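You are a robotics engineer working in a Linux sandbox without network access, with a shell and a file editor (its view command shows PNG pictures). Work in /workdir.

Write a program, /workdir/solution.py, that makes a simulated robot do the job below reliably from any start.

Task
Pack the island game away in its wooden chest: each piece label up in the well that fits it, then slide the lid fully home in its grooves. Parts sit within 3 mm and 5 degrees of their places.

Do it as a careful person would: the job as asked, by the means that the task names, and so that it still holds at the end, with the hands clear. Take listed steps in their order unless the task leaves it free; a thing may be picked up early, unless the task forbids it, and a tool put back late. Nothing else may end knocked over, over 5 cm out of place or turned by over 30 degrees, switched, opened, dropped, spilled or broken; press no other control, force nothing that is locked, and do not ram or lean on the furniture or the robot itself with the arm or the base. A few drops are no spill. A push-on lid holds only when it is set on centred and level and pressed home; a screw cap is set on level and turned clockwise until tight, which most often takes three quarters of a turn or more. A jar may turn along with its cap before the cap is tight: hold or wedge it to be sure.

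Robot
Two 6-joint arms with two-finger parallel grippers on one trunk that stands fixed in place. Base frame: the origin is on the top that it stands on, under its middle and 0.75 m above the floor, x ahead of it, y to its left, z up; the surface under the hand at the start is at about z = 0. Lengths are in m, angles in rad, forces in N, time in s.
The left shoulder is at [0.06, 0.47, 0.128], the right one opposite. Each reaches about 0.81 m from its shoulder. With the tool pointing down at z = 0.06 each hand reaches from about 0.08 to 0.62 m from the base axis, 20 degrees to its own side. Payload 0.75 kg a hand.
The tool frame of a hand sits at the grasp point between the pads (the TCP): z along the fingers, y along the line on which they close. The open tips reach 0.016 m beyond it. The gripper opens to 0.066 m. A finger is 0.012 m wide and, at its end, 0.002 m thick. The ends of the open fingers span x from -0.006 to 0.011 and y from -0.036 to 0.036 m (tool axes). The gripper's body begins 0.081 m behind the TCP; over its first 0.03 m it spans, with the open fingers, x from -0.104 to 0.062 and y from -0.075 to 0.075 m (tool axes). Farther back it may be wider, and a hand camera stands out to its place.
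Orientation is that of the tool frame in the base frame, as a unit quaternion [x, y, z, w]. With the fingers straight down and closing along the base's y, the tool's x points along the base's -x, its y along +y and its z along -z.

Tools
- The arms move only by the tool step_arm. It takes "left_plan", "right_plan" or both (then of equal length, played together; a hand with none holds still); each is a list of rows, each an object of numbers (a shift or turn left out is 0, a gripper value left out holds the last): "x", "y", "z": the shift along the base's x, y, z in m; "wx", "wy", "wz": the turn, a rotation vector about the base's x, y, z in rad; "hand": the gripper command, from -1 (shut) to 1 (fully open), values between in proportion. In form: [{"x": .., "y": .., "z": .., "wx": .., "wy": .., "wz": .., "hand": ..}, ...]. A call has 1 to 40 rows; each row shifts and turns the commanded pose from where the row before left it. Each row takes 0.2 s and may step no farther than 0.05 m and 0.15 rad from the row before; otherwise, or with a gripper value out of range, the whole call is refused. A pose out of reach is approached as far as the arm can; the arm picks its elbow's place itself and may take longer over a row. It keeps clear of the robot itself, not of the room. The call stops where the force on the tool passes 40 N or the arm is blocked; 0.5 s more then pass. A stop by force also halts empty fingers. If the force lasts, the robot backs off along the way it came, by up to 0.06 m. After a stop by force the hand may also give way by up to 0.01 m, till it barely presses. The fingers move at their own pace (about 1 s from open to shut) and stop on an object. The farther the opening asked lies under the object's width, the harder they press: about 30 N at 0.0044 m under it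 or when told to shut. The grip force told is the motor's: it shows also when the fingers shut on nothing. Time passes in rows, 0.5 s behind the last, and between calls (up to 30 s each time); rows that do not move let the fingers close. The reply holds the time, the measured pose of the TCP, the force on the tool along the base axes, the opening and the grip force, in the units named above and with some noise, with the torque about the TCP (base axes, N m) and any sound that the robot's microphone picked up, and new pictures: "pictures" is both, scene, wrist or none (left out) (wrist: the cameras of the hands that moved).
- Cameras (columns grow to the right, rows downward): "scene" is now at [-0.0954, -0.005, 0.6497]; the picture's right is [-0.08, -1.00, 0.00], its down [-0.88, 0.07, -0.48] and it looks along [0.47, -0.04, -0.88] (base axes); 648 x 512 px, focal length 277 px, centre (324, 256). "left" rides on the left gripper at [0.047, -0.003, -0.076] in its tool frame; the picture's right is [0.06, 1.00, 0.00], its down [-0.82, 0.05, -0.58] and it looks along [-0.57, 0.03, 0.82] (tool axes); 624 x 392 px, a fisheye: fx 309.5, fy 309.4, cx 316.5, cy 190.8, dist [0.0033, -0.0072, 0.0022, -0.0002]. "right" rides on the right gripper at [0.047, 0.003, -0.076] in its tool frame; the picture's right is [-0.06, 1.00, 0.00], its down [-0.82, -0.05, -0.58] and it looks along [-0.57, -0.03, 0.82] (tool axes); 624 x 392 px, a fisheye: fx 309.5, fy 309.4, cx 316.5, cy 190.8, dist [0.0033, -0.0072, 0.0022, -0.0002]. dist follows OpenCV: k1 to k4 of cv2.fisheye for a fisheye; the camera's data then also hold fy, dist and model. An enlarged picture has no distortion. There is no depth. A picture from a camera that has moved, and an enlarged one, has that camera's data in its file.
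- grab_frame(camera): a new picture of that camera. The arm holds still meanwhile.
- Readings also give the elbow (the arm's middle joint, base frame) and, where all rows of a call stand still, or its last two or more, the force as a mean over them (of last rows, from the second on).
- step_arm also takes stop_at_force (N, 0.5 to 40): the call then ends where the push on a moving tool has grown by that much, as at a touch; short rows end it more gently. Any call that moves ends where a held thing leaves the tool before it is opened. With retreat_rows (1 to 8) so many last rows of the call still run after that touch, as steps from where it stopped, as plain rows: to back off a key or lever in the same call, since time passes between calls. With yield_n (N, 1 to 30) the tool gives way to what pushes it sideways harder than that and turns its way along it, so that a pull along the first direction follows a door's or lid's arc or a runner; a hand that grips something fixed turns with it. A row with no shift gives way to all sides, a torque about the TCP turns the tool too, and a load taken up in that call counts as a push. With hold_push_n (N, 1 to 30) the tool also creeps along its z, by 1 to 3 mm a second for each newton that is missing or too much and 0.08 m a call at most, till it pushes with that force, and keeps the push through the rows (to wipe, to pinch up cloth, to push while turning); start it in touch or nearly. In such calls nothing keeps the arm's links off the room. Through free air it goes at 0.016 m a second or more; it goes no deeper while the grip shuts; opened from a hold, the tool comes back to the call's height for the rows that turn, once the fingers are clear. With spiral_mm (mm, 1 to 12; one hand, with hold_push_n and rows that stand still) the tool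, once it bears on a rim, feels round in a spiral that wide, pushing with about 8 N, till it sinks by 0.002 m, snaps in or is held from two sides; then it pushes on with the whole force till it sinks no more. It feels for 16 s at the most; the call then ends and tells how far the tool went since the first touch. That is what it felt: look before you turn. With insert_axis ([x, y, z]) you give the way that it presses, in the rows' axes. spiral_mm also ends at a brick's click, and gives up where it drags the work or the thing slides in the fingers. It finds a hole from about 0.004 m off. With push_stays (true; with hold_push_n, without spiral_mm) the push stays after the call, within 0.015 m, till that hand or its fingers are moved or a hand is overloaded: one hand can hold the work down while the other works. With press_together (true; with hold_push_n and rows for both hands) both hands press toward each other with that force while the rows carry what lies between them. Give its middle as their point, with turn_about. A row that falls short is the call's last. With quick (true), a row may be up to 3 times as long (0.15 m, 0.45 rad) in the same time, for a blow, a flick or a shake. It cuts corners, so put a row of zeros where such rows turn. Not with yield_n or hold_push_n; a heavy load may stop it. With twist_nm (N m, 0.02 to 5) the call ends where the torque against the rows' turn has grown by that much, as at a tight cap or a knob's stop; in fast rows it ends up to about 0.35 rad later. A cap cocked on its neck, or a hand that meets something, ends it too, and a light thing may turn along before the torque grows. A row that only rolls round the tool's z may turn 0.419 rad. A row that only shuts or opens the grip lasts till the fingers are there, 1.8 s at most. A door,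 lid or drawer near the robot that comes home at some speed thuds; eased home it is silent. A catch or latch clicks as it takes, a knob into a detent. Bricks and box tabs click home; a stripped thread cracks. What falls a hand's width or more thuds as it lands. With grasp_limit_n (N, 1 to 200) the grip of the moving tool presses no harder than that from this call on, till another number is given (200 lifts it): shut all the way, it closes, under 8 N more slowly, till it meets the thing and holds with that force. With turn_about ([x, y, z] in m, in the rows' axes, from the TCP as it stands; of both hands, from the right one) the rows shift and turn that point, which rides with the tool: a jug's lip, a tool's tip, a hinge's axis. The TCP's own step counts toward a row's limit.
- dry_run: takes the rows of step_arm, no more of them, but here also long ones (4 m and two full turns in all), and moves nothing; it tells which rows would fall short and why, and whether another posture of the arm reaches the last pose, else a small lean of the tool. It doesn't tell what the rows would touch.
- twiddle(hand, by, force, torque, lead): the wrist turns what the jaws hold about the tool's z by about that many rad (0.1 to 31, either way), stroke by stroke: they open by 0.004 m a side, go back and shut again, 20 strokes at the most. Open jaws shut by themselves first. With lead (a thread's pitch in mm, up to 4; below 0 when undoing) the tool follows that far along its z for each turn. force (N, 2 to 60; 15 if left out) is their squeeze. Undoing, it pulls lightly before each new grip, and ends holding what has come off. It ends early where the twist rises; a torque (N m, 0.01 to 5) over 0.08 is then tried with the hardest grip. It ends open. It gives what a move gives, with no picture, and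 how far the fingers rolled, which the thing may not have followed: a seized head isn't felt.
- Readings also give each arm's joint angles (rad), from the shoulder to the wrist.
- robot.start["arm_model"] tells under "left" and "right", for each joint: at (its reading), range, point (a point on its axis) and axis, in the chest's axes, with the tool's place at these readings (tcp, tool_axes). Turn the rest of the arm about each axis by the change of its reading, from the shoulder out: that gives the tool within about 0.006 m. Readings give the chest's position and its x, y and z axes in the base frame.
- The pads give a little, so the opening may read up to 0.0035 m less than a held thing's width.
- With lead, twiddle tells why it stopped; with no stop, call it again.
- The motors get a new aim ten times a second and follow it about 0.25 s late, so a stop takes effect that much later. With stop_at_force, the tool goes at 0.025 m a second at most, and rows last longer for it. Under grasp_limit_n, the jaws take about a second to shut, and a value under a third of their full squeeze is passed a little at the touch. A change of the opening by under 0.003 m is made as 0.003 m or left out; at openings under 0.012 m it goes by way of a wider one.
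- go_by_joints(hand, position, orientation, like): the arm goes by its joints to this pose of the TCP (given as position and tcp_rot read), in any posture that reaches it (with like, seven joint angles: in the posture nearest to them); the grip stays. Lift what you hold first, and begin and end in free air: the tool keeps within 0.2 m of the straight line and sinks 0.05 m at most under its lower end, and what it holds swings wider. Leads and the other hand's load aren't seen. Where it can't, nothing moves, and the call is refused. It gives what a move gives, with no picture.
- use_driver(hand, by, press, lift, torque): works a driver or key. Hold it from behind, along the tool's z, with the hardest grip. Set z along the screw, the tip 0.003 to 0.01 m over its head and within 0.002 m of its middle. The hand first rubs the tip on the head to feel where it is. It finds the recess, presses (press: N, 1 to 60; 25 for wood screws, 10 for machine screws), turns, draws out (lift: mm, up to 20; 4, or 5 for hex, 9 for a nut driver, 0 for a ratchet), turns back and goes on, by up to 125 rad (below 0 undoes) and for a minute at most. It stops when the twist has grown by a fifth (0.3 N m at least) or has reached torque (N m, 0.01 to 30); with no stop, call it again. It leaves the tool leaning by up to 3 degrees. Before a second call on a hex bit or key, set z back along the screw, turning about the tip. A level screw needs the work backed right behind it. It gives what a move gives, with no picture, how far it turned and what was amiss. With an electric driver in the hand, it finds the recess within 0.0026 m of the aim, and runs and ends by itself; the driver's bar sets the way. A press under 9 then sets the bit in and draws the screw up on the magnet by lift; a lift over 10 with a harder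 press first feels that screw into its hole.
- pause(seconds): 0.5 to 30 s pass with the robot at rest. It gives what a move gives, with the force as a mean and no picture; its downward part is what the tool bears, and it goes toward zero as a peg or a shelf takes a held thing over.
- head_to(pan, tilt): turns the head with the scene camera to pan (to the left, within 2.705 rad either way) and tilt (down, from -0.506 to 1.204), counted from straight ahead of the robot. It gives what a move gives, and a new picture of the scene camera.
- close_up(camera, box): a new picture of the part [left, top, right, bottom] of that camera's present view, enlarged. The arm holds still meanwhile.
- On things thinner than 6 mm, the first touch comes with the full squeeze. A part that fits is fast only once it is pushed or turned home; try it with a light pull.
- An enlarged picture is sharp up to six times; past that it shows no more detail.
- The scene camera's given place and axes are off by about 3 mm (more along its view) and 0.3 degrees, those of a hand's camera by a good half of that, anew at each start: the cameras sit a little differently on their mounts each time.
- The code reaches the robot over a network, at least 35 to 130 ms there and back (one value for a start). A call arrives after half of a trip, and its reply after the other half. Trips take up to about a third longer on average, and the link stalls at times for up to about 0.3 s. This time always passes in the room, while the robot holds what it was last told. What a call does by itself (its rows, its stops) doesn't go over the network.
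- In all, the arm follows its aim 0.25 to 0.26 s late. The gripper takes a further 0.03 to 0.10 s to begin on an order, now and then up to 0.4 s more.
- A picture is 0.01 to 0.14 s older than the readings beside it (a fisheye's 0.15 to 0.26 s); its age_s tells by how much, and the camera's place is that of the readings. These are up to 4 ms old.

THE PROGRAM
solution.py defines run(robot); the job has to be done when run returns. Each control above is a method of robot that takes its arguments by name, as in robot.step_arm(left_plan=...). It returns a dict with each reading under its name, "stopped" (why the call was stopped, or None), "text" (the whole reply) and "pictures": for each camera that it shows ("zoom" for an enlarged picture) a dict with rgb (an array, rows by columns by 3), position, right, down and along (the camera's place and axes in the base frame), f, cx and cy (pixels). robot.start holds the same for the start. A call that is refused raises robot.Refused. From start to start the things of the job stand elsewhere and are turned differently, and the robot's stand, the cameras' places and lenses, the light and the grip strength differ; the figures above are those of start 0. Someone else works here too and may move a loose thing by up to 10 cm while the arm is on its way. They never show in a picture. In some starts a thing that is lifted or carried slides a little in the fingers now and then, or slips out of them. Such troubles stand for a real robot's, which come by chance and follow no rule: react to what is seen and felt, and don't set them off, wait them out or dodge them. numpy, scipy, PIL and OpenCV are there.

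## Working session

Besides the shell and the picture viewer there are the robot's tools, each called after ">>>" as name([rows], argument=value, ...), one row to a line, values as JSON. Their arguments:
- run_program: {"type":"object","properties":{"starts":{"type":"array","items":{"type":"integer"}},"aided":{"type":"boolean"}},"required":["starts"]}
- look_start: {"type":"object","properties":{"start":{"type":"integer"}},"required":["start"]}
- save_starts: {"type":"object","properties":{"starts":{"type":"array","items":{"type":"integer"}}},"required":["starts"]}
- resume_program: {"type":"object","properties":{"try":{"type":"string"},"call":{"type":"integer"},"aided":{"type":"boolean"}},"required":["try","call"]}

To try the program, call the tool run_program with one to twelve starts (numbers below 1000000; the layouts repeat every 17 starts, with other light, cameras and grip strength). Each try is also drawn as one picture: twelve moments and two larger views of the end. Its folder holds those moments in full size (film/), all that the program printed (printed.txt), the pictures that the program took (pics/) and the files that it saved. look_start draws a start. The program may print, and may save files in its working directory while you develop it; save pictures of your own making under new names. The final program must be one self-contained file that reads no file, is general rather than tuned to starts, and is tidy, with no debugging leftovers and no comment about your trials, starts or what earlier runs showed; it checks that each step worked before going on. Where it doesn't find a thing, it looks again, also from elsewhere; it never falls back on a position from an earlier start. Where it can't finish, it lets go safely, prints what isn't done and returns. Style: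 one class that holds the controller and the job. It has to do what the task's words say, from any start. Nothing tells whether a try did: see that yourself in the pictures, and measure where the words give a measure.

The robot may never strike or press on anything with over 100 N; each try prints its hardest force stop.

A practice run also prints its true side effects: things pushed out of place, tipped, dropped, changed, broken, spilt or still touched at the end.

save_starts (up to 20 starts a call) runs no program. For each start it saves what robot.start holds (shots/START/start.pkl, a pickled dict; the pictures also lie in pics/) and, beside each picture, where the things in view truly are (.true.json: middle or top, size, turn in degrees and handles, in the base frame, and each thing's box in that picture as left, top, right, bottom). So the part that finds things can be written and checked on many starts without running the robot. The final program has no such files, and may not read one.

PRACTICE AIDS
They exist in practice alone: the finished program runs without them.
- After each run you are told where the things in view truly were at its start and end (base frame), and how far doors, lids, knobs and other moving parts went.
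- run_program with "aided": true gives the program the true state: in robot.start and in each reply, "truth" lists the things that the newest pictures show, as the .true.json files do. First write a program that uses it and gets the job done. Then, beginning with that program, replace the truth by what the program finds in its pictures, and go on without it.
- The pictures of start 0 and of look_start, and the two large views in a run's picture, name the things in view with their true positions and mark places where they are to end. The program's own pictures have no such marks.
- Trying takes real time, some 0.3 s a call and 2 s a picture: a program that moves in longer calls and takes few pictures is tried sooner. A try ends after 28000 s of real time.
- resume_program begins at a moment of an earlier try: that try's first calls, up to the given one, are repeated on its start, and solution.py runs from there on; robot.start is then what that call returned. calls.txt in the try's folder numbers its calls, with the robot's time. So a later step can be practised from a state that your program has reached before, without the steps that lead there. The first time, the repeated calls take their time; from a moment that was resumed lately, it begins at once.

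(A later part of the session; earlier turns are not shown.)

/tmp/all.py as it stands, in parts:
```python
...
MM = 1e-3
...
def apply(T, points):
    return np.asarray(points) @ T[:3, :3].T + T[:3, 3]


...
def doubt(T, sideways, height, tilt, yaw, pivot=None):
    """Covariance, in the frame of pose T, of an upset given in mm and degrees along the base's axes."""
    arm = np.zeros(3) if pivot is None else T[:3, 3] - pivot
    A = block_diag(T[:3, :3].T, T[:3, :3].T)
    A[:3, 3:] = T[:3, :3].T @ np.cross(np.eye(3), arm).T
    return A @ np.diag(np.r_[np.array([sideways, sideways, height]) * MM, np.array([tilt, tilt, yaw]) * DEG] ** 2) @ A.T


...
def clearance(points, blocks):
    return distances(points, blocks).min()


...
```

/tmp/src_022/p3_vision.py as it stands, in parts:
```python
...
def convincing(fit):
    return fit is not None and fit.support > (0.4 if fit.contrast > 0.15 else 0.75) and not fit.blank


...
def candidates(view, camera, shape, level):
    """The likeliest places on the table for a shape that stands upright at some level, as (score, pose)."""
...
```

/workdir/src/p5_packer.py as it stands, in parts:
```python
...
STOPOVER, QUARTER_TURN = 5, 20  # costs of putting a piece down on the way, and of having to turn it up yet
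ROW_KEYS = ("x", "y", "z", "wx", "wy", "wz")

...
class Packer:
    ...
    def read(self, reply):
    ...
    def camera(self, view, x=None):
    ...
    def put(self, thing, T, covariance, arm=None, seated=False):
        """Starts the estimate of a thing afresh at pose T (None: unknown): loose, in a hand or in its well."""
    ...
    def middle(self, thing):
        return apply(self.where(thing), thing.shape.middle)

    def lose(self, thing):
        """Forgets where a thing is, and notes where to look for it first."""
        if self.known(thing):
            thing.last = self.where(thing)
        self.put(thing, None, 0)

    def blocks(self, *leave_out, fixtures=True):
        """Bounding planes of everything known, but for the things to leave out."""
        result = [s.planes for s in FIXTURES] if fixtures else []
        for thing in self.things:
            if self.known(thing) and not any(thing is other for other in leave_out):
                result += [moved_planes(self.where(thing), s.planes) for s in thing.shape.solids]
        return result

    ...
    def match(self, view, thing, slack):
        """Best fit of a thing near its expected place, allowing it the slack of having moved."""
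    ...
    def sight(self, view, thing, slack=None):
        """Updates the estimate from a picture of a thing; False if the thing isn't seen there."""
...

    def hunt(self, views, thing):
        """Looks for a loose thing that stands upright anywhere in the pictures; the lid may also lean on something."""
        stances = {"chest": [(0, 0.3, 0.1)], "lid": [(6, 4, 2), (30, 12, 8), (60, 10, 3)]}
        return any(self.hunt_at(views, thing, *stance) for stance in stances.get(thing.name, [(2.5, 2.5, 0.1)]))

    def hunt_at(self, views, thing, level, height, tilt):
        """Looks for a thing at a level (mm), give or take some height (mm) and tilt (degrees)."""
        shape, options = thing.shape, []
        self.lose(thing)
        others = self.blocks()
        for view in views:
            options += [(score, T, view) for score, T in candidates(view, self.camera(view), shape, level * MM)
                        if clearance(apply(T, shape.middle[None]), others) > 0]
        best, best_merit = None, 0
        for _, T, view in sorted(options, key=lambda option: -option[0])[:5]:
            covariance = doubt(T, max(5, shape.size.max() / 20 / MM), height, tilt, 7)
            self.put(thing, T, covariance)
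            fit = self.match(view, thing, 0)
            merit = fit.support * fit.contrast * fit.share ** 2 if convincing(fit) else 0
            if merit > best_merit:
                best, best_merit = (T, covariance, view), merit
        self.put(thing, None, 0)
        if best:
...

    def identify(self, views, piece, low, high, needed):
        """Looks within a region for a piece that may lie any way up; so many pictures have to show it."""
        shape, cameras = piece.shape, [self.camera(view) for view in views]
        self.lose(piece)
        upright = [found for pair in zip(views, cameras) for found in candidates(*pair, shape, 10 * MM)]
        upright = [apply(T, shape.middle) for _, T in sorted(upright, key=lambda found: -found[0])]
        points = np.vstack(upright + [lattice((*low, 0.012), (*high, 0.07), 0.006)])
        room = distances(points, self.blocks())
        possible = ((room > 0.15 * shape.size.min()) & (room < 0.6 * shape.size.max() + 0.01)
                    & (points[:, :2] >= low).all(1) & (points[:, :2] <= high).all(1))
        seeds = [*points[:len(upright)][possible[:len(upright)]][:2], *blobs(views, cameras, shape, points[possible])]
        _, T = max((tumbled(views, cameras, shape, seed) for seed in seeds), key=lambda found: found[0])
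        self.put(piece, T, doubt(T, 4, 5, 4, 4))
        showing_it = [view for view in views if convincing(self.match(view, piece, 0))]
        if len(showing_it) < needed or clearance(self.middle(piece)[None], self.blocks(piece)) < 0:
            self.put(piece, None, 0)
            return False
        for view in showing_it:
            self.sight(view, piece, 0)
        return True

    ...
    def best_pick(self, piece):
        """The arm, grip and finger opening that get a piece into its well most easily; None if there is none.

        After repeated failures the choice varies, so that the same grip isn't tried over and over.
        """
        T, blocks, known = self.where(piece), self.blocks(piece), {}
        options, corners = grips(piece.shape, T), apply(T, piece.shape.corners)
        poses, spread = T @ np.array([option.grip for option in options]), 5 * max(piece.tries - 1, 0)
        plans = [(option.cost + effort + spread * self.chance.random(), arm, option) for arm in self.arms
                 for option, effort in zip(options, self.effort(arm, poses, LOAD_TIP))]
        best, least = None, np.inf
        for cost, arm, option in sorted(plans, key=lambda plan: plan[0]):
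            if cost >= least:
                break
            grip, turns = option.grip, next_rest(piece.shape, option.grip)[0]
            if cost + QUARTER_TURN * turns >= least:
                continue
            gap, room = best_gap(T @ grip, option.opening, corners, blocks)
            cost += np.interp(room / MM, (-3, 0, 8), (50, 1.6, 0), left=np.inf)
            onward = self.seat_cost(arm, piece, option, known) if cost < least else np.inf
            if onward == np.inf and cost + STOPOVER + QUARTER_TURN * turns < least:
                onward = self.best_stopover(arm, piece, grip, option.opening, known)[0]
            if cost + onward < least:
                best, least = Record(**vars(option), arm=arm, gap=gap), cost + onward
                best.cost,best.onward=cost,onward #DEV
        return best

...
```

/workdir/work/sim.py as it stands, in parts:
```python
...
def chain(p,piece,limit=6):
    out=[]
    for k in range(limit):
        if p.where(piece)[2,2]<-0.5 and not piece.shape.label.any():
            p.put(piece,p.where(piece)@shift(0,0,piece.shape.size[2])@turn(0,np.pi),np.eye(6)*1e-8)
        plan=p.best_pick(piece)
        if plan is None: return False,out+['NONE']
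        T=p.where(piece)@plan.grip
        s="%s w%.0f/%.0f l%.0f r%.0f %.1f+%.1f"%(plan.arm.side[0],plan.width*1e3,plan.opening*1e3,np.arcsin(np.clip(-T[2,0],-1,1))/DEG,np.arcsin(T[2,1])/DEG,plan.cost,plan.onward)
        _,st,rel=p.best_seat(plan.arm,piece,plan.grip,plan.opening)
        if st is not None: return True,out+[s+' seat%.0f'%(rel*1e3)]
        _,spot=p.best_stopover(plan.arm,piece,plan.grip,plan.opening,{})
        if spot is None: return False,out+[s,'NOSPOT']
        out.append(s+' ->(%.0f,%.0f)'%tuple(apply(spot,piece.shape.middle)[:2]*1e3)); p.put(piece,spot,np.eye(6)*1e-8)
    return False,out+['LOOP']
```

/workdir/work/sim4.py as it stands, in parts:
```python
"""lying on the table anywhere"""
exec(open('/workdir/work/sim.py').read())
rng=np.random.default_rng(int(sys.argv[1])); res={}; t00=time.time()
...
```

```bash
cd /workdir && python3 - <<'EOF'
s=open('src/p5_packer.py').read()
a=s.index('    def hunt(self, views, thing):'); b=s.index('    def identify(')
s=s[:a]+'''    def hunt(self, views, thing):
        """Looks for a loose thing that stands upright anywhere in the pictures; the lid may also lean on something."""
        self.lose(thing)
        shape, others, best, best_merit = thing.shape, self.blocks(), None, 0
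        for level, height, tilt in STANCES.get(thing.name, STANCES["piece"]):
            options = [(score, T, view) for view in views
                       for score, T in candidates(view, self.camera(view), shape, level * MM)
                       if clearance(apply(T, shape.middle[None]), others) > 0]
            for _, T, view in sorted(options, key=lambda option: -option[0])[:5]:
                covariance = doubt(T, max(5, shape.size.max() / 20 / MM), height, tilt, 7)
                self.put(thing, T, covariance)
                fit = self.match(view, thing, 0)
                merit = fit.support * fit.contrast * fit.share ** 2 if convincing(fit) else 0
                if merit > best_merit:
                    best, best_merit = (T, covariance, view), merit
        self.put(thing, None, 0)
        if best:
            self.put(thing, *best[:2])
            self.sight(best[2], thing, 0)
        return bool(best)

'''+s[b:]
s=s.replace('''ROW_KEYS = (''','''# Levels at which a thing's underside is looked for, each give or take some height and tilt (mm, mm, degrees).
STANCES = {"chest": [(0, 0.3, 0.1)], "piece": [(2.5, 2.5, 0.1)],
           "lid": [(6, 4, 2), (25, 10, 8), (42, 10, 8), (60, 10, 4)]}
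ROW_KEYS = (''')
s=s.replace("                best.cost,best.onward=cost,onward #DEV\n","")
open('src/p5_packer.py','w').write(s)
s=open('work/sim.py').read().replace('plan.onward','0'); open('work/sim.py','w').write(s)
EOF
cat src/p2_shapes.py src/p3_vision.py; awk 'length>120{print FILENAME": "FNR": "length}' src/*.py
```

```text
# ---------------------------------------------------------------- shapes

COLOURS = ("white", "blue", "sea", "teal", "green", "red", "brown", "yellow", "wood", "grey")


def rectangle(length, width):
    return np.array([(-1, -1), (1, -1), (1, 1), (-1, 1)]) * (length / 2, width / 2)


def circle(diameter, sides=48):
    a = np.arange(sides) * 2 * np.pi / sides
    return np.c_[np.cos(a), np.sin(a)] * diameter / 2


def figure(size):
    return rectangle(*size) if len(size) == 2 else circle(*size)


def at_height(polygon, z):
    return np.c_[polygon, np.full(len(polygon), z)]


def edge(a, b, face, beyond, colour, step, crease=False):
    """Samples along an edge (given in mm) of a face, which lies on its left.

    Columns: point, direction, normal of the face, normal of the face beyond the edge,
    colour, and whether it also shows when both faces are in view.
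    """
    n = max(1, int(np.linalg.norm(b - a) / step))
    points = a + (np.arange(n)[:, None] + 0.5) / n * (b - a)
    rest = np.r_[unit(b - a), face, beyond, COLOURS.index(colour), crease]
    return np.c_[points * MM, np.tile(rest, (n, 1))]


def sides(polygon, z):
    """Start, end and outward normal of each side of an anticlockwise polygon."""
    corners = at_height(polygon, z)
    ends = np.roll(corners, -1, axis=0)
    return list(zip(corners, ends, unit(np.cross(ends - corners, UP))))


def mark(polygon, z, colour, step):
    return [edge(a, b, UP, UP, colour, step, crease=True) for a, b, _ in sides(polygon, z)]


def rim(polygon, z, facing, colour, step, taper=0):
    """Edges round a level face that looks up (1) or down (-1): by turns those of the face and of a wall."""
    edges = []
    for a, b, n in sides(polygon, z):
        (a, b), n = (a, b)[::facing], unit(n + taper * UP)
        edges += [edge(a, b, facing * UP, n, colour, step), edge(b, a, n, facing * UP, colour, step)]
    return edges


def prism(polygon, bottom, top, colour, step):
    edges = rim(polygon, top, 1, colour, step) + rim(polygon, bottom, -1, colour, step)
    if top - bottom > 2 * step:
        walls, drop = sides(polygon, top), UP * (top - bottom)
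        for (_, b, n), (_, _, m) in zip(walls, walls[1:] + walls[:1]):
            edges += [edge(b - drop, b, n, m, colour, step), edge(b, b - drop, m, n, colour, step)]
    return edges


def hollow(polygon, floor, top, step):
    edges, drop = [], UP * (top - floor)
    for a, b, n in sides(polygon, top):
        edges += [edge(b, a, UP, -n, "white", step, crease=True),
                  edge(b - drop, a - drop, -n, n, "white", step)]
    return edges


def solid(polygon, bottom, top):
    """Upright convex block (given in mm) as its corners and its bounding planes."""
    polygon = polygon[::3] if len(polygon) > 16 else polygon
    corners = np.r_[at_height(polygon, bottom), at_height(polygon, top)] * MM
    return Record(corners=corners, planes=np.unique(ConvexHull(corners).equations.round(6), axis=0))


def make_shape(edges, solids, colour, turns, shades=(), seat=None, shiny=False):
    """Turns is how often the shape fits itself; shades may hide its own edges; shiny edges have any colour."""
    table = np.vstack(edges)
    crease = table[:, 13] > 0
    corners = np.vstack([s.corners for s in solids])
    low, high = corners.min(0), corners.max(0)
    return Record(points=table[:, :3], along=table[:, 3:6], face=table[:, 6:9], beyond=table[:, 9:12],
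                  colours=table[:, 12].astype(int), crease=crease, label=crease & (seat is not None), solids=solids,
                  colour=COLOURS.index(colour), corners=corners, size=high - low, middle=(low + high) / 2,
                  turns=[turn(2, 2 * np.pi * k / turns) for k in range(turns)], round=turns > 4,
                  shades=[s.planes for s in shades], seat=seat, shiny=~crease & shiny)


def grounded(shape, up):
    """Pose at which the shape rests on the origin with one of its own directions pointing up."""
    x = np.array([1.0, 0, 0]) if abs(up[2]) > 0.9 else np.cross(up, UP)
    R = np.array([x, np.cross(up, x), up])
    return pose(R, -np.r_[(R @ shape.middle)[:2], (shape.corners @ up).min()])


def breadth(shape, axis):
    return np.ptp(shape.corners @ axis)


# name: outline, height, label, colour, place of its well in the chest (x, y, turn in degrees)
PIECES = {
    "ship box": ((54, 36), 36, (48, 22), "red", (-72, -33, 90)),
    "sand timer": ((24,), 44, None, "yellow", (20, 38, 0)),
    "tide card box": ((62, 21), 44, (56, 16), "teal", (-26, -31, 90)),
    "map tile box": ((84, 44), 40, (78, 22), "blue", (-50, 37, 0)),
    "pawn box": ((40, 40), 34, (34, 22), "green", (21, -34, 0)),
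    "coin tin": ((34,), 32, (29,), "yellow", (73, -34, 0)),
    "dice cup": ((46,), 43, (40,), "brown", (70, 36, 0)),
}
WELL_FLOOR, INSERT_TOP, SILL_TOP, WALL_TOP = 6, 20, 52.6, 64
WELL_PLAY = 1.6
TIMER_END = 22
MOUTH = shift(0.113, 0, SILL_TOP * MM)  # middle of the sill's outer edge, in the chest's frame
NOSE = shift(-0.1105, 0, 0)  # middle of the leading edge, in the lid's frame
LID_TRAVEL = 0.222


def piece_shape(name):
    outline, height, label, colour, (x, y, angle) = PIECES[name]
    polygon = figure(outline)
    if label:
        shoulder = height - {"dice cup": 2, "coin tin": 1}.get(name, 0)  # these two are rounded off
        edges = prism(polygon, 0, shoulder, colour, 4) + mark(figure(label), height, "white", 3)
    else:
        edges = []
        for end, facing in ((0, -1), (height, 1)):  # two tapered caps on a clear tube
            edges += rim(circle(TIMER_END), end, facing, colour, 4, taper=0.2 * facing)
            edges += rim(polygon, end - 5 * facing, -facing, colour, 4, taper=0.2 * facing)[1::2]
    seat = shift(x * MM, y * MM, WELL_FLOOR * MM) @ turn(2, angle * DEG)
    turns = 24 if len(outline) == 1 else 4 if outline[0] == outline[1] else 2
    return make_shape(edges, [solid(polygon, 0, height)], colour, turns, seat=seat, shiny=name == "coin tin")


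def squeezed(shape, axis, share):
    """The shape made narrower by a share along an axis; it bulges a little across that."""
    across = np.cross(UP, axis)
    stretch = np.eye(3) + share * (0.3 * np.outer(across, across) - np.outer(axis, axis))
    return Record(**{**vars(shape), "points": shape.points @ stretch})


def chest_shape():
    """The chest stands on z = 0 and takes its lid from the +x end."""
    walls = np.array([(113, 83), (-113, 83), (-113, -83), (113, -83),
                      (113, -75), (-105, -75), (-105, 75), (113, 75)])
    sill, inside = rectangle(8, 150) + (109, 0), rectangle(210, 150)
    edges = prism(walls, 0, WALL_TOP, "brown", 8) + prism(sill, 0, SILL_TOP, "brown", 8)
    edges = [e[(abs(e[:, :2]) > (106 * MM, 76 * MM)).any(1) | (e[:, 2] > INSERT_TOP * MM)] for e in edges]
    edges += mark(inside, INSERT_TOP, "white", 6)
    for outline, _, _, _, (x, y, angle) in PIECES.values():
        polygon = figure(np.add(outline, WELL_PLAY))
        polygon = polygon[::2] if len(outline) == 1 else polygon @ turn(2, angle * DEG)[:2, :2].T
        edges += hollow(polygon + (x, y), WELL_FLOOR, INSERT_TOP, 5)
    solids = [solid(rectangle(226, 8) + (0, y), 0, WALL_TOP) for y in (-79, 79)]
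    solids += [solid(rectangle(8, 166) - (109, 0), 0, WALL_TOP), solid(sill, 0, SILL_TOP)]
    return make_shape(edges, solids + [solid(inside, 0, INSERT_TOP)], "brown", 1, shades=solids)


def lid_shape():
    edges = mark(rectangle(197, 140.2), 5, "sea", 5) + prism(circle(20, 24), 20.5, 24, "brown", 5)
    knob = solid(circle(19), 5, 24)
    return make_shape(edges, [solid(rectangle(221, 156.4), 0, 5), knob], "sea", 2, shades=[knob])


# ---------------------------------------------------------------- seeing

TABLE = (-0.1, -0.62), (0.72, 0.62)  # corners of the part that is searched


def colour_maps(rgb):
    """How well each pixel agrees with each of COLOURS, from 0 to 1."""
    smooth = cv2.GaussianBlur(rgb, (0, 0), 0.8) + 8
    u, v = np.log(smooth[..., 0] / smooth[..., 1]), np.log(smooth[..., 1] / smooth[..., 2])
    hue, depth = np.arctan2(v, u) / DEG, np.hypot(u, v)

    def near(middle, width, full):
        return np.exp(-(((hue - middle + 180) % 360 - 180) / width) ** 4) * np.minimum(depth / full, 1) ** 2

    white = 2 * smooth.min(2) / 255
    yellow = np.clip((v - 1.5 * u) / 0.6, 0, 1) * near(80, 25, 0.1)
    return np.stack([white, near(-135, 30, 0.45), near(-165, 35, 0.4), near(170, 28, 0.5), near(118, 25, 0.5),
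                     near(8, 16, 0.7), near(30, 19, 0.4), yellow, near(60, 20, 0.3),
                     np.exp(-(depth / 0.28) ** 4)]).astype(np.float32)


def make_view(picture):
    rgb = picture["rgb"].astype(np.float32)
    axes = Rotation.from_matrix(np.array([picture["right"], picture["down"], picture["along"]]).T)
    return Record(lens=picture, rgb=rgb, maps=colour_maps(rgb), clear=np.ones(rgb.shape[:2], np.uint8),
                  pose=pose(axes.as_matrix(), picture["position"]))


def project(view, points):
    """Pixels of points given in the camera's frame."""
    lens, x, y, z = view.lens, points[..., 0], points[..., 1], points[..., 2]
    if lens.get("model") == "fisheye":
        r = np.hypot(x, y) + 1e-9
        t = np.arctan2(r, z)
        scale = t * np.polyval([*lens["dist"][::-1], 1], t * t) / r
    else:
        scale = 1 / np.maximum(z, 1e-3)
    return np.stack([lens["cx"] - 0.5 + lens["f"] * scale * x,
                     lens["cy"] - 0.5 + lens.get("fy", lens["f"]) * scale * y], -1)


def pixel_index(view, uv):
    """Nearest row and column, and whether they show the room."""
    height, width = view.clear.shape
    column = np.clip(uv[..., 0] + 0.5, 0, width - 1).astype(int)
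    row = np.clip(uv[..., 1] + 0.5, 0, height - 1).astype(int)
    inside = (column > 2) & (column < width - 3) & (row > 2) & (row < height - 3)
    return row, column, inside & (view.clear[row, column] > 0)


def hidden(eye, points, blocks):
    """Which points have one of the convex blocks (bounding planes) between them and the eye."""
    result = np.zeros(len(points), bool)
    for planes in blocks:
        start = planes[:, :3] @ eye + planes[:, 3] + 0.3 * MM
        slope = (points - eye) @ planes[:, :3].T + 1e-12
        t = -start / slope
        result |= np.where(slope < 0, t, 0).max(1).clip(0) < np.where(slope > 0, t, 1).min(1).clip(None, 1)
    return result


def showing(shape, eyes, rows=slice(None)):
    """For each eye (in the shape's frame), which edge samples make a line in the picture."""
    points, face, beyond = shape.points[rows], shape.face[rows], shape.beyond[rows]
    front = eyes @ face.T > (points * face).sum(1)
    other = eyes @ beyond.T - (points * beyond).sum(1)
    wide = other > 0.2 * np.linalg.norm(eyes, axis=1)[:, None]
    return front & ((other < 0) | (wide & shape.crease[rows]))


def trace(view, points, along):
    """Pixels of edge samples (camera frame) and the picture directions toward their faces."""
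    uv = project(view, points)
    tangent = unit(project(view, points + along * 0.1 * MM) - uv)
    return uv, tangent[:, ::-1] * (1, -1)


def contrast(view, shape, poses, spread, rows):
    """Mean colour step across the shape's edges, for a stack of poses in the camera's frame."""
    R, p = poses[:, :3, :3], poses[:, :3, 3]
    k, i = np.nonzero(showing(shape, -np.einsum("kji,kj->ki", R, p), rows))
    i = rows[i]
    points = np.einsum("kij,kj->ki", R[k], shape.points[i]) + p[k]
    uv, inward = trace(view, points, np.einsum("kij,kj->ki", R[k], shape.along[i]))
    inward *= np.maximum(spread * view.lens["f"] / np.linalg.norm(points, axis=1), 1)[:, None]
    row_in, column_in, seen_in = pixel_index(view, uv + inward)
    row_out, column_out, seen_out = pixel_index(view, uv - inward)
    seen = seen_in & seen_out
    step = view.maps[shape.colours[i], row_in, column_in] - view.maps[shape.colours[i], row_out, column_out]
    total = np.bincount(k, np.clip(step, -0.7, 0.7) * seen, len(poses))
    return total / (np.bincount(k, 0.8 * seen + 0.2, len(poses)) + 1)


def thinned(rows, count):
    return np.random.default_rng(0).permutation(rows)[:count]


def search(view, shape, guess, covariance, blocks):
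    """Pose of best contrast among those that the covariance allows around a guess."""
    rng = np.random.default_rng(0)
    rows = np.arange(len(shape.points))
    rows = thinned(rows[~hidden(inverse(guess)[:3, 3], shape.points, blocks)], 400)
    root = np.linalg.cholesky(covariance)
    best = np.zeros((1, 6))
    for count, width, spread in ((1200, 1.2, 5), (500, 0.5, 4), (400, 0.3, 3), (300, 0.15, 2), (300, 0.08, 1.5)):
        trial = np.r_[best, best[rng.integers(len(best), size=count)] + width * rng.normal(size=(count, 6))]
        score = contrast(view, shape, guess @ twist(trial @ root.T), spread * MM, rows)
        best = trial[np.argsort(0.001 * (trial ** 2).sum(1) - score)[:count // 50]]
    return guess @ twist(root @ best[0])


def find_edges(view, uv, inward, colours, shiny, reach):
    """Offset (pixels, inward) of the likeliest colour edge at each sample, and whether it is a clear one."""
    offsets = np.arange(-reach - 2, reach + 2.01, 0.5)
    line = uv[:, None] + inward[:, None] * offsets[:, None]
    aside = (inward[:, ::-1] * (1, -1))[:, None]
    profile = sum(cv2.remap(view.rgb, (line + k * aside).astype(np.float32), None, cv2.INTER_CUBIC,
                            borderMode=cv2.BORDER_REPLICATE) for k in (-1, 0, 1)) / 3
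    slope = np.linalg.norm(profile[:, 2:] - profile[:, :-2], axis=2)
    before, here, after = slope[:, 2:-4], slope[:, 3:-3], slope[:, 4:-2]
    row, column, _ = pixel_index(view, line)
    agreement = view.maps[colours[:, None], row, column]
    step = np.maximum(agreement[:, 8:] - agreement[:, :-8], np.where(shiny, 0.1, -1)[:, None])
    offsets = offsets[4:-4]
    score = ((here > before) & (here >= after)) * np.sqrt(here) * (0.2 + np.clip(step / 0.15, 0, 1))
    score *= np.exp(-(offsets / reach) ** 2)
    best = np.arange(len(uv)), score.argmax(1)
    a, b, c = before[best], here[best], after[best]
    peak = offsets[best[1]] + 0.25 * (a - c) / np.minimum(a - 2 * b + c, -1e-6)
    return np.where(score[best] > 0, peak, 0), (score[best] > 0) & (b > 5) & (step[best] > 0.04)


def refine(view, shape, T, within, guess, covariance, blocks):
    """Fits the shape's edges from pose T on, held loosely to the guess; None if too little shows.

    Light bleeds over edges, so all edges of one colour may lie a fraction of a pixel in or out.
    """
    prior = block_diag(np.linalg.inv(covariance), np.eye(len(COLOURS)) / 0.4 ** 2)
    nudges = twist(np.eye(6) * 1e-5)
    first = np.clip(within * view.lens["f"] / np.linalg.norm(apply(T, shape.middle)), 3, 14)
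    for reach in np.round(np.r_[first, np.geomspace(first, 2, 4), 2]):
        eye = inverse(T)[:3, 3]
        facing = np.flatnonzero(showing(shape, eye[None])[0])
        rows = facing[~hidden(eye, shape.points[facing], blocks)]
        uv, inward = trace(view, apply(T, shape.points[rows]), shape.along[rows] @ T[:3, :3].T)
        seen = pixel_index(view, uv)[2]
        rows, uv, inward = rows[seen], uv[seen], inward[seen]
        if len(rows) < 12:
            return None
        offset, clear = find_edges(view, uv, inward, shape.colours[rows], shape.shiny[rows], reach)
        slopes = [((project(view, apply(T @ nudge, shape.points[rows])) - uv) * inward).sum(1) / 1e-5
                  for nudge in nudges]
        J = np.c_[np.transpose(slopes), np.eye(len(COLOURS))[shape.colours[rows]]]
        step = np.zeros(J.shape[1])
        away = np.r_[untwist(inverse(guess) @ T), step[6:]]
        for scale in (reach / 2, reach / 4, reach / 4):
            weight = clear / (1 + ((offset - J @ step) / scale) ** 2) ** 2 / 0.3 ** 2 / max(1, len(rows) / 40)
            normal = J.T @ (J * weight[:, None]) + prior
            step = np.linalg.solve(normal, J.T @ (weight * offset) - prior @ away)
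        T = T @ twist(step[:6])
    information = normal[:6, :6] - prior[:6, :6] - normal[:6, 6:] @ np.linalg.solve(normal[6:, 6:], normal[6:, :6])
    good = clear & (abs(offset - J @ step) < 0.8)
    label = rows[shape.label[rows]]
    return Record(pose=T, information=information, support=good.sum() / (len(rows) + 5), rows=rows, good=good,
                  share=len(rows) / len(facing),
                  contrast=contrast(view, shape, T[None], 1.5 * MM, rows)[0],
                  blank=len(label) > 15 and contrast(view, shape, T[None], 1.5 * MM, label)[0] < 0.15)


def best_fit(view, shape, guess, covariance, blocks):
    """The best of three fits: close to the guess, which has a head start, near it, and by a wider search."""
    starts = (guess, 0.7, 0.06), (guess, 3, 0), (search(view, shape, guess, covariance, blocks), 3, 0)
    fits = [(refine(view, shape, T, reach * MM, guess, covariance, blocks), bonus) for T, reach, bonus in starts]
    return max(fits, key=lambda pair: pair[0].support + pair[1] if pair[0] else 0)[0]


def lasting_error(T):
    """Covariance of what a fit at pose T gets wrong however many edges it sees."""
    sight_line = T[:3, :3].T @ T[:3, 3]
    distance = np.linalg.norm(sight_line)
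    return block_diag(np.outer(sight_line, sight_line) * 0.004 ** 2 + np.eye(3) * (0.0007 * distance) ** 2,
                      np.eye(3) * (0.15 + 0.6 * distance) ** 2 * DEG ** 2)


def convincing(fit):
    return fit is not None and fit.support > (0.4 if fit.contrast > 0.15 else 0.75) and not fit.blank


def colour_share(view, colour, points, radius):
    """Share of a colour in a square round each point (camera frame), and whether the point is in view."""
    row, column, seen = pixel_index(view, project(view, points))
    half = (radius * view.lens["f"] / np.linalg.norm(points, axis=1)).astype(int) + 1
    sums = cv2.integral(view.maps[colour] * view.clear)
    total = sum(a * b * sums[np.clip(row + a * half, 0, len(sums) - 1), np.clip(column + b * half, 0, len(sums[0]) - 1)]
                for a in (-1, 1) for b in (-1, 1))
    return total / (2 * half) ** 2, seen


def blobs(views, cameras, shape, points):
    """The few points round which the pictures agree best on a patch of the shape's colour and size."""
    radius, score = shape.size.mean() / 2, np.zeros(len(points))
    for view, camera in zip(views, cameras):
        near = apply(inverse(camera), points)
        (core, seen), (body, _), (around, _) = (colour_share(view, shape.colour, near, r * radius) for r in (0.7, 1.2, 2))
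        score += seen * np.tanh((0.3 * core + 1.5 * body - 1.8 * around) / 0.3)
    found = []
    for _ in range(5):
        found.append(points[score.argmax()])
        score[np.linalg.norm(points - found[-1], axis=1) < 1.5 * radius] = -np.inf
    return found


def tumbled(views, cameras, shape, middle):
    """The pose, of any turn and with about the given middle, that shows best in all pictures: (score, pose)."""
    rng = np.random.default_rng(0)
    quarters = twist(np.c_[np.zeros((24, 3)), Rotation.create_group("O").as_rotvec()])
    rows = thinned(np.arange(len(shape.points)), 500 if shape.round else 220)
    poses = shift(*middle)[None]
    for count, mm, degrees, spread in ((6000, 9, 25, 5), (3000, 5, 15, 4), (2000, 3, 8, 3), (1500, 1.5, 5, 2),
                                       (1000, 1, 3, 1.5), (600, 0.6, 1.5, 1.5)):
        trials = poses[rng.integers(len(poses), size=count)]
        trials[::2] = trials[::2] @ quarters[rng.integers(24, size=count // 2)]
        poses = np.r_[poses, trials @ twist(rng.normal(size=(count, 6)) * np.repeat([mm * MM, degrees * DEG], 3))]
        score = 0.02 * poses[:, 2, 2]
        for view, camera in zip(views, cameras):
            relative = inverse(camera) @ poses @ shift(*-shape.middle)
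            score += contrast(view, shape, relative, spread * MM, rows)
            score += 0.4 * contrast(view, shape, relative, spread * MM, rows[shape.label[rows]])
        poses = poses[np.argsort(-score)[:count // 60]]
    return score.max(), poses[0] @ shift(*-shape.middle)


def candidates(view, camera, shape, level):
    """The likeliest places on the table for a shape that stands upright at some level, as (score, pose)."""
    extent = shape.size.max()
    step = np.clip(extent / 14, 4 * MM, 14 * MM)
    places = lattice(*TABLE, step)
    middles = apply(inverse(camera), at_height(places, level + shape.middle[2]))
    share, seen = colour_share(view, shape.colour, middles, 0.6 * extent)
    places = places[seen & (share > 0.05)]
    yaws = np.arange(0, 1e-6 if shape.round else 2 * np.pi / min(len(shape.turns), 2), min(3.2 * step / extent, 15 * DEG))
    poses = np.tile([shift(0, 0, level) @ turn(2, yaw) for yaw in yaws], (len(places), 1, 1, 1))
    poses[..., :2, 3] += places[:, None]
    poses = poses.reshape(-1, 4, 4)
    rows = np.arange(len(shape.points))
    rows = thinned(rows, 300 if shape.round else 130)
    score = np.concatenate([contrast(view, shape, inverse(camera) @ poses[k:k + 4000], 0.7 * step, rows)
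                            for k in range(0, len(poses), 4000)] + [[]])
    found = []
    while len(found) < 3 and score.max(initial=0) > 0.05:
        best = poses[score.argmax()]
        found.append((score.max(), best))
        alike = np.einsum("kij,ij->k", poses[:, :3, :3], best[:3, :3]) > 2.5
        score[alike & (np.linalg.norm(poses[:, :2, 3] - best[:2, 3], axis=1) < 3 * step)] = 0
    return found


src/p3_vision.py: 204: 122
src/p3_vision.py: 241: 122
src/p5_packer.py: 210: 125
src/p5_packer.py: 393: 121
src/p5_packer.py: 824: 122
src/p5_packer.py: 844: 122
```

```bash
cd /workdir && cat build.sh && wc -l src/*.py && awk 'length>120 {print FILENAME": "FNR": "length}' src/*.py
```

```text
#!/bin/sh
# build.sh [dev] [extra file]
cd /workdir
cat src/p*.py > solution.py
if [ "$1" = dev ]; then cat work/dev.py $2 >> solution.py; fi
python3 -m py_compile solution.py && wc -l solution.py
   84 src/p1_geometry.py
  166 src/p2_shapes.py
  257 src/p3_vision.py
  128 src/p4_arm.py
  952 src/p5_packer.py
 1587 total
src/p3_vision.py: 204: 122
src/p3_vision.py: 241: 122
src/p5_packer.py: 210: 125
src/p5_packer.py: 393: 121
src/p5_packer.py: 824: 122
src/p5_packer.py: 844: 122
```

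```bash
cd /workdir && cat src/p1_geometry.py src/p2_shapes.py
```

```text
"""Packs the island game into its chest and slides the lid home."""
import functools
import itertools
from types import SimpleNamespace as Record

import cv2
import numpy as np
from scipy.linalg import block_diag
from scipy.spatial import ConvexHull
from scipy.spatial.transform import Rotation

MM = 1e-3
DEG = np.pi / 180
UP = np.array([0.0, 0.0, 1.0])


# ---------------------------------------------------------------- poses

def pose(rotation=np.eye(3), position=(0, 0, 0)):
    T = np.eye(4)
    T[:3, :3], T[:3, 3] = rotation, position
    return T


def shift(x, y, z):
    return pose(position=(x, y, z))


def turn(axis, angle):
    """Pose turned about the x (0), y (1) or z (2) axis."""
    T, a, b = np.eye(4), (axis + 1) % 3, (axis + 2) % 3
    T[a, a] = T[b, b] = np.cos(angle)
    T[b, a], T[a, b] = np.sin(angle), -np.sin(angle)
    return T


def inverse(T):
    return pose(T[:3, :3].T, -T[:3, :3].T @ T[:3, 3])


def apply(T, points):
    return np.asarray(points) @ T[:3, :3].T + T[:3, 3]


def twist(v):
    """Pose (or stack of poses) from a shift followed by a rotation vector."""
    v = np.asarray(v, float)
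    T = np.zeros(v.shape[:-1] + (4, 4))
    T[..., :3, :3] = Rotation.from_rotvec(v[..., 3:]).as_matrix()
    T[..., :3, 3], T[..., 3, 3] = v[..., :3], 1
    return T


def untwist(T):
    return np.r_[T[:3, 3], Rotation.from_matrix(T[:3, :3]).as_rotvec()]


def difference(target, start):
    """Shift and rotation vector, in base axes, that lead from one pose to another."""
    return np.r_[target[:3, 3] - start[:3, 3],
                 Rotation.from_matrix(target[:3, :3] @ start[:3, :3].T).as_rotvec()]


def unit(v):
    return v / (np.linalg.norm(v, axis=-1, keepdims=True) + 1e-12)


def angle_between(a, b):
    return np.arccos(np.clip(a @ b, -1, 1))


def lattice(low, high, spacing):
    axes = [np.linspace(a, b, int((b - a) / spacing) + 2) for a, b in zip(low, high)]
    return np.array(list(itertools.product(*axes)))


def doubt(T, sideways, height, tilt, yaw, pivot=None):
    """Covariance, in the frame of pose T, of an upset given in mm and degrees along the base's axes."""
    arm = np.zeros(3) if pivot is None else T[:3, 3] - pivot
    A = block_diag(T[:3, :3].T, T[:3, :3].T)
    A[:3, 3:] = T[:3, :3].T @ np.cross(np.eye(3), arm).T
    return A @ np.diag(np.r_[np.array([sideways, sideways, height]) * MM, np.array([tilt, tilt, yaw]) * DEG] ** 2) @ A.T


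# ---------------------------------------------------------------- shapes

COLOURS = ("white", "blue", "sea", "teal", "green", "red", "brown", "yellow", "wood", "grey")


def rectangle(length, width):
    return np.array([(-1, -1), (1, -1), (1, 1), (-1, 1)]) * (length / 2, width / 2)


def circle(diameter, sides=48):
    a = np.arange(sides) * 2 * np.pi / sides
    return np.c_[np.cos(a), np.sin(a)] * diameter / 2


def figure(size):
    return rectangle(*size) if len(size) == 2 else circle(*size)


def at_height(polygon, z):
    return np.c_[polygon, np.full(len(polygon), z)]


def edge(a, b, face, beyond, colour, step, crease=False):
    """Samples along an edge (given in mm) of a face, which lies on its left.

    Columns: point, direction, normal of the face, normal of the face beyond the edge,
    colour, and whether it also shows when both faces are in view.
    """
    n = max(1, int(np.linalg.norm(b - a) / step))
    points = a + (np.arange(n)[:, None] + 0.5) / n * (b - a)
    rest = np.r_[unit(b - a), face, beyond, COLOURS.index(colour), crease]
    return np.c_[points * MM, np.tile(rest, (n, 1))]


def sides(polygon, z):
    """Start, end and outward normal of each side of an anticlockwise polygon."""
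    corners = at_height(polygon, z)
    ends = np.roll(corners, -1, axis=0)
    return list(zip(corners, ends, unit(np.cross(ends - corners, UP))))


def mark(polygon, z, colour, step):
    return [edge(a, b, UP, UP, colour, step, crease=True) for a, b, _ in sides(polygon, z)]


def rim(polygon, z, facing, colour, step, taper=0):
    """Edges round a level face that looks up (1) or down (-1): by turns those of the face and of a wall."""
    edges = []
    for a, b, n in sides(polygon, z):
        (a, b), n = (a, b)[::facing], unit(n + taper * UP)
        edges += [edge(a, b, facing * UP, n, colour, step), edge(b, a, n, facing * UP, colour, step)]
    return edges


def prism(polygon, bottom, top, colour, step):
    edges = rim(polygon, top, 1, colour, step) + rim(polygon, bottom, -1, colour, step)
    if top - bottom > 2 * step:
        walls, drop = sides(polygon, top), UP * (top - bottom)
        for (_, b, n), (_, _, m) in zip(walls, walls[1:] + walls[:1]):
            edges += [edge(b - drop, b, n, m, colour, step), edge(b, b - drop, m, n, colour, step)]
    return edges


def hollow(polygon, floor, top, step):
    edges, drop = [], UP * (top - floor)
    for a, b, n in sides(polygon, top):
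        edges += [edge(b, a, UP, -n, "white", step, crease=True),
                  edge(b - drop, a - drop, -n, n, "white", step)]
    return edges


def solid(polygon, bottom, top):
    """Upright convex block (given in mm) as its corners and its bounding planes."""
    polygon = polygon[::3] if len(polygon) > 16 else polygon
    corners = np.r_[at_height(polygon, bottom), at_height(polygon, top)] * MM
    return Record(corners=corners, planes=np.unique(ConvexHull(corners).equations.round(6), axis=0))


def make_shape(edges, solids, colour, turns, shades=(), seat=None, shiny=False):
    """Turns is how often the shape fits itself; shades may hide its own edges; shiny edges have any colour."""
    table = np.vstack(edges)
    crease = table[:, 13] > 0
    corners = np.vstack([s.corners for s in solids])
    low, high = corners.min(0), corners.max(0)
    return Record(points=table[:, :3], along=table[:, 3:6], face=table[:, 6:9], beyond=table[:, 9:12],
                  colours=table[:, 12].astype(int), crease=crease, label=crease & (seat is not None), solids=solids,
                  colour=COLOURS.index(colour), corners=corners, size=high - low, middle=(low + high) / 2,
                  turns=[turn(2, 2 * np.pi * k / turns) for k in range(turns)], round=turns > 4,
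                  shades=[s.planes for s in shades], seat=seat, shiny=~crease & shiny)


def grounded(shape, up):
    """Pose at which the shape rests on the origin with one of its own directions pointing up."""
    x = np.array([1.0, 0, 0]) if abs(up[2]) > 0.9 else np.cross(up, UP)
    R = np.array([x, np.cross(up, x), up])
    return pose(R, -np.r_[(R @ shape.middle)[:2], (shape.corners @ up).min()])


def breadth(shape, axis):
    return np.ptp(shape.corners @ axis)


# name: outline, height, label, colour, place of its well in the chest (x, y, turn in degrees)
PIECES = {
    "ship box": ((54, 36), 36, (48, 22), "red", (-72, -33, 90)),
    "sand timer": ((24,), 44, None, "yellow", (20, 38, 0)),
    "tide card box": ((62, 21), 44, (56, 16), "teal", (-26, -31, 90)),
    "map tile box": ((84, 44), 40, (78, 22), "blue", (-50, 37, 0)),
    "pawn box": ((40, 40), 34, (34, 22), "green", (21, -34, 0)),
    "coin tin": ((34,), 32, (29,), "yellow", (73, -34, 0)),
    "dice cup": ((46,), 43, (40,), "brown", (70, 36, 0)),
}
WELL_FLOOR, INSERT_TOP, SILL_TOP, WALL_TOP = 6, 20, 52.6, 64
WELL_PLAY = 1.6
TIMER_END = 22
MOUTH = shift(0.113, 0, SILL_TOP * MM)  # middle of the sill's outer edge, in the chest's frame
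NOSE = shift(-0.1105, 0, 0)  # middle of the leading edge, in the lid's frame
LID_TRAVEL = 0.222


def piece_shape(name):
    outline, height, label, colour, (x, y, angle) = PIECES[name]
    polygon = figure(outline)
    if label:
        shoulder = height - {"dice cup": 2, "coin tin": 1}.get(name, 0)  # these two are rounded off
        edges = prism(polygon, 0, shoulder, colour, 4) + mark(figure(label), height, "white", 3)
    else:
        edges = []
        for end, facing in ((0, -1), (height, 1)):  # two tapered caps on a clear tube
            edges += rim(circle(TIMER_END), end, facing, colour, 4, taper=0.2 * facing)
            edges += rim(polygon, end - 5 * facing, -facing, colour, 4, taper=0.2 * facing)[1::2]
    seat = shift(x * MM, y * MM, WELL_FLOOR * MM) @ turn(2, angle * DEG)
    turns = 24 if len(outline) == 1 else 4 if outline[0] == outline[1] else 2
    return make_shape(edges, [solid(polygon, 0, height)], colour, turns, seat=seat, shiny=name == "coin tin")


def squeezed(shape, axis, share):
    """The shape made narrower by a share along an axis; it bulges a little across that."""
    across = np.cross(UP, axis)
    stretch = np.eye(3) + share * (0.3 * np.outer(across, across) - np.outer(axis, axis))
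    return Record(**{**vars(shape), "points": shape.points @ stretch})


def chest_shape():
    """The chest stands on z = 0 and takes its lid from the +x end."""
    walls = np.array([(113, 83), (-113, 83), (-113, -83), (113, -83),
                      (113, -75), (-105, -75), (-105, 75), (113, 75)])
    sill, inside = rectangle(8, 150) + (109, 0), rectangle(210, 150)
    edges = prism(walls, 0, WALL_TOP, "brown", 8) + prism(sill, 0, SILL_TOP, "brown", 8)
    edges = [e[(abs(e[:, :2]) > (106 * MM, 76 * MM)).any(1) | (e[:, 2] > INSERT_TOP * MM)] for e in edges]
    edges += mark(inside, INSERT_TOP, "white", 6)
    for outline, _, _, _, (x, y, angle) in PIECES.values():
        polygon = figure(np.add(outline, WELL_PLAY))
        polygon = polygon[::2] if len(outline) == 1 else polygon @ turn(2, angle * DEG)[:2, :2].T
        edges += hollow(polygon + (x, y), WELL_FLOOR, INSERT_TOP, 5)
    solids = [solid(rectangle(226, 8) + (0, y), 0, WALL_TOP) for y in (-79, 79)]
    solids += [solid(rectangle(8, 166) - (109, 0), 0, WALL_TOP), solid(sill, 0, SILL_TOP)]
    return make_shape(edges, solids + [solid(inside, 0, INSERT_TOP)], "brown", 1, shades=solids)


def lid_shape():
    edges = mark(rectangle(197, 140.2), 5, "sea", 5) + prism(circle(20, 24), 20.5, 24, "brown", 5)
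    knob = solid(circle(19), 5, 24)
    return make_shape(edges, [solid(rectangle(221, 156.4), 0, 5), knob], "sea", 2, shades=[knob])
```

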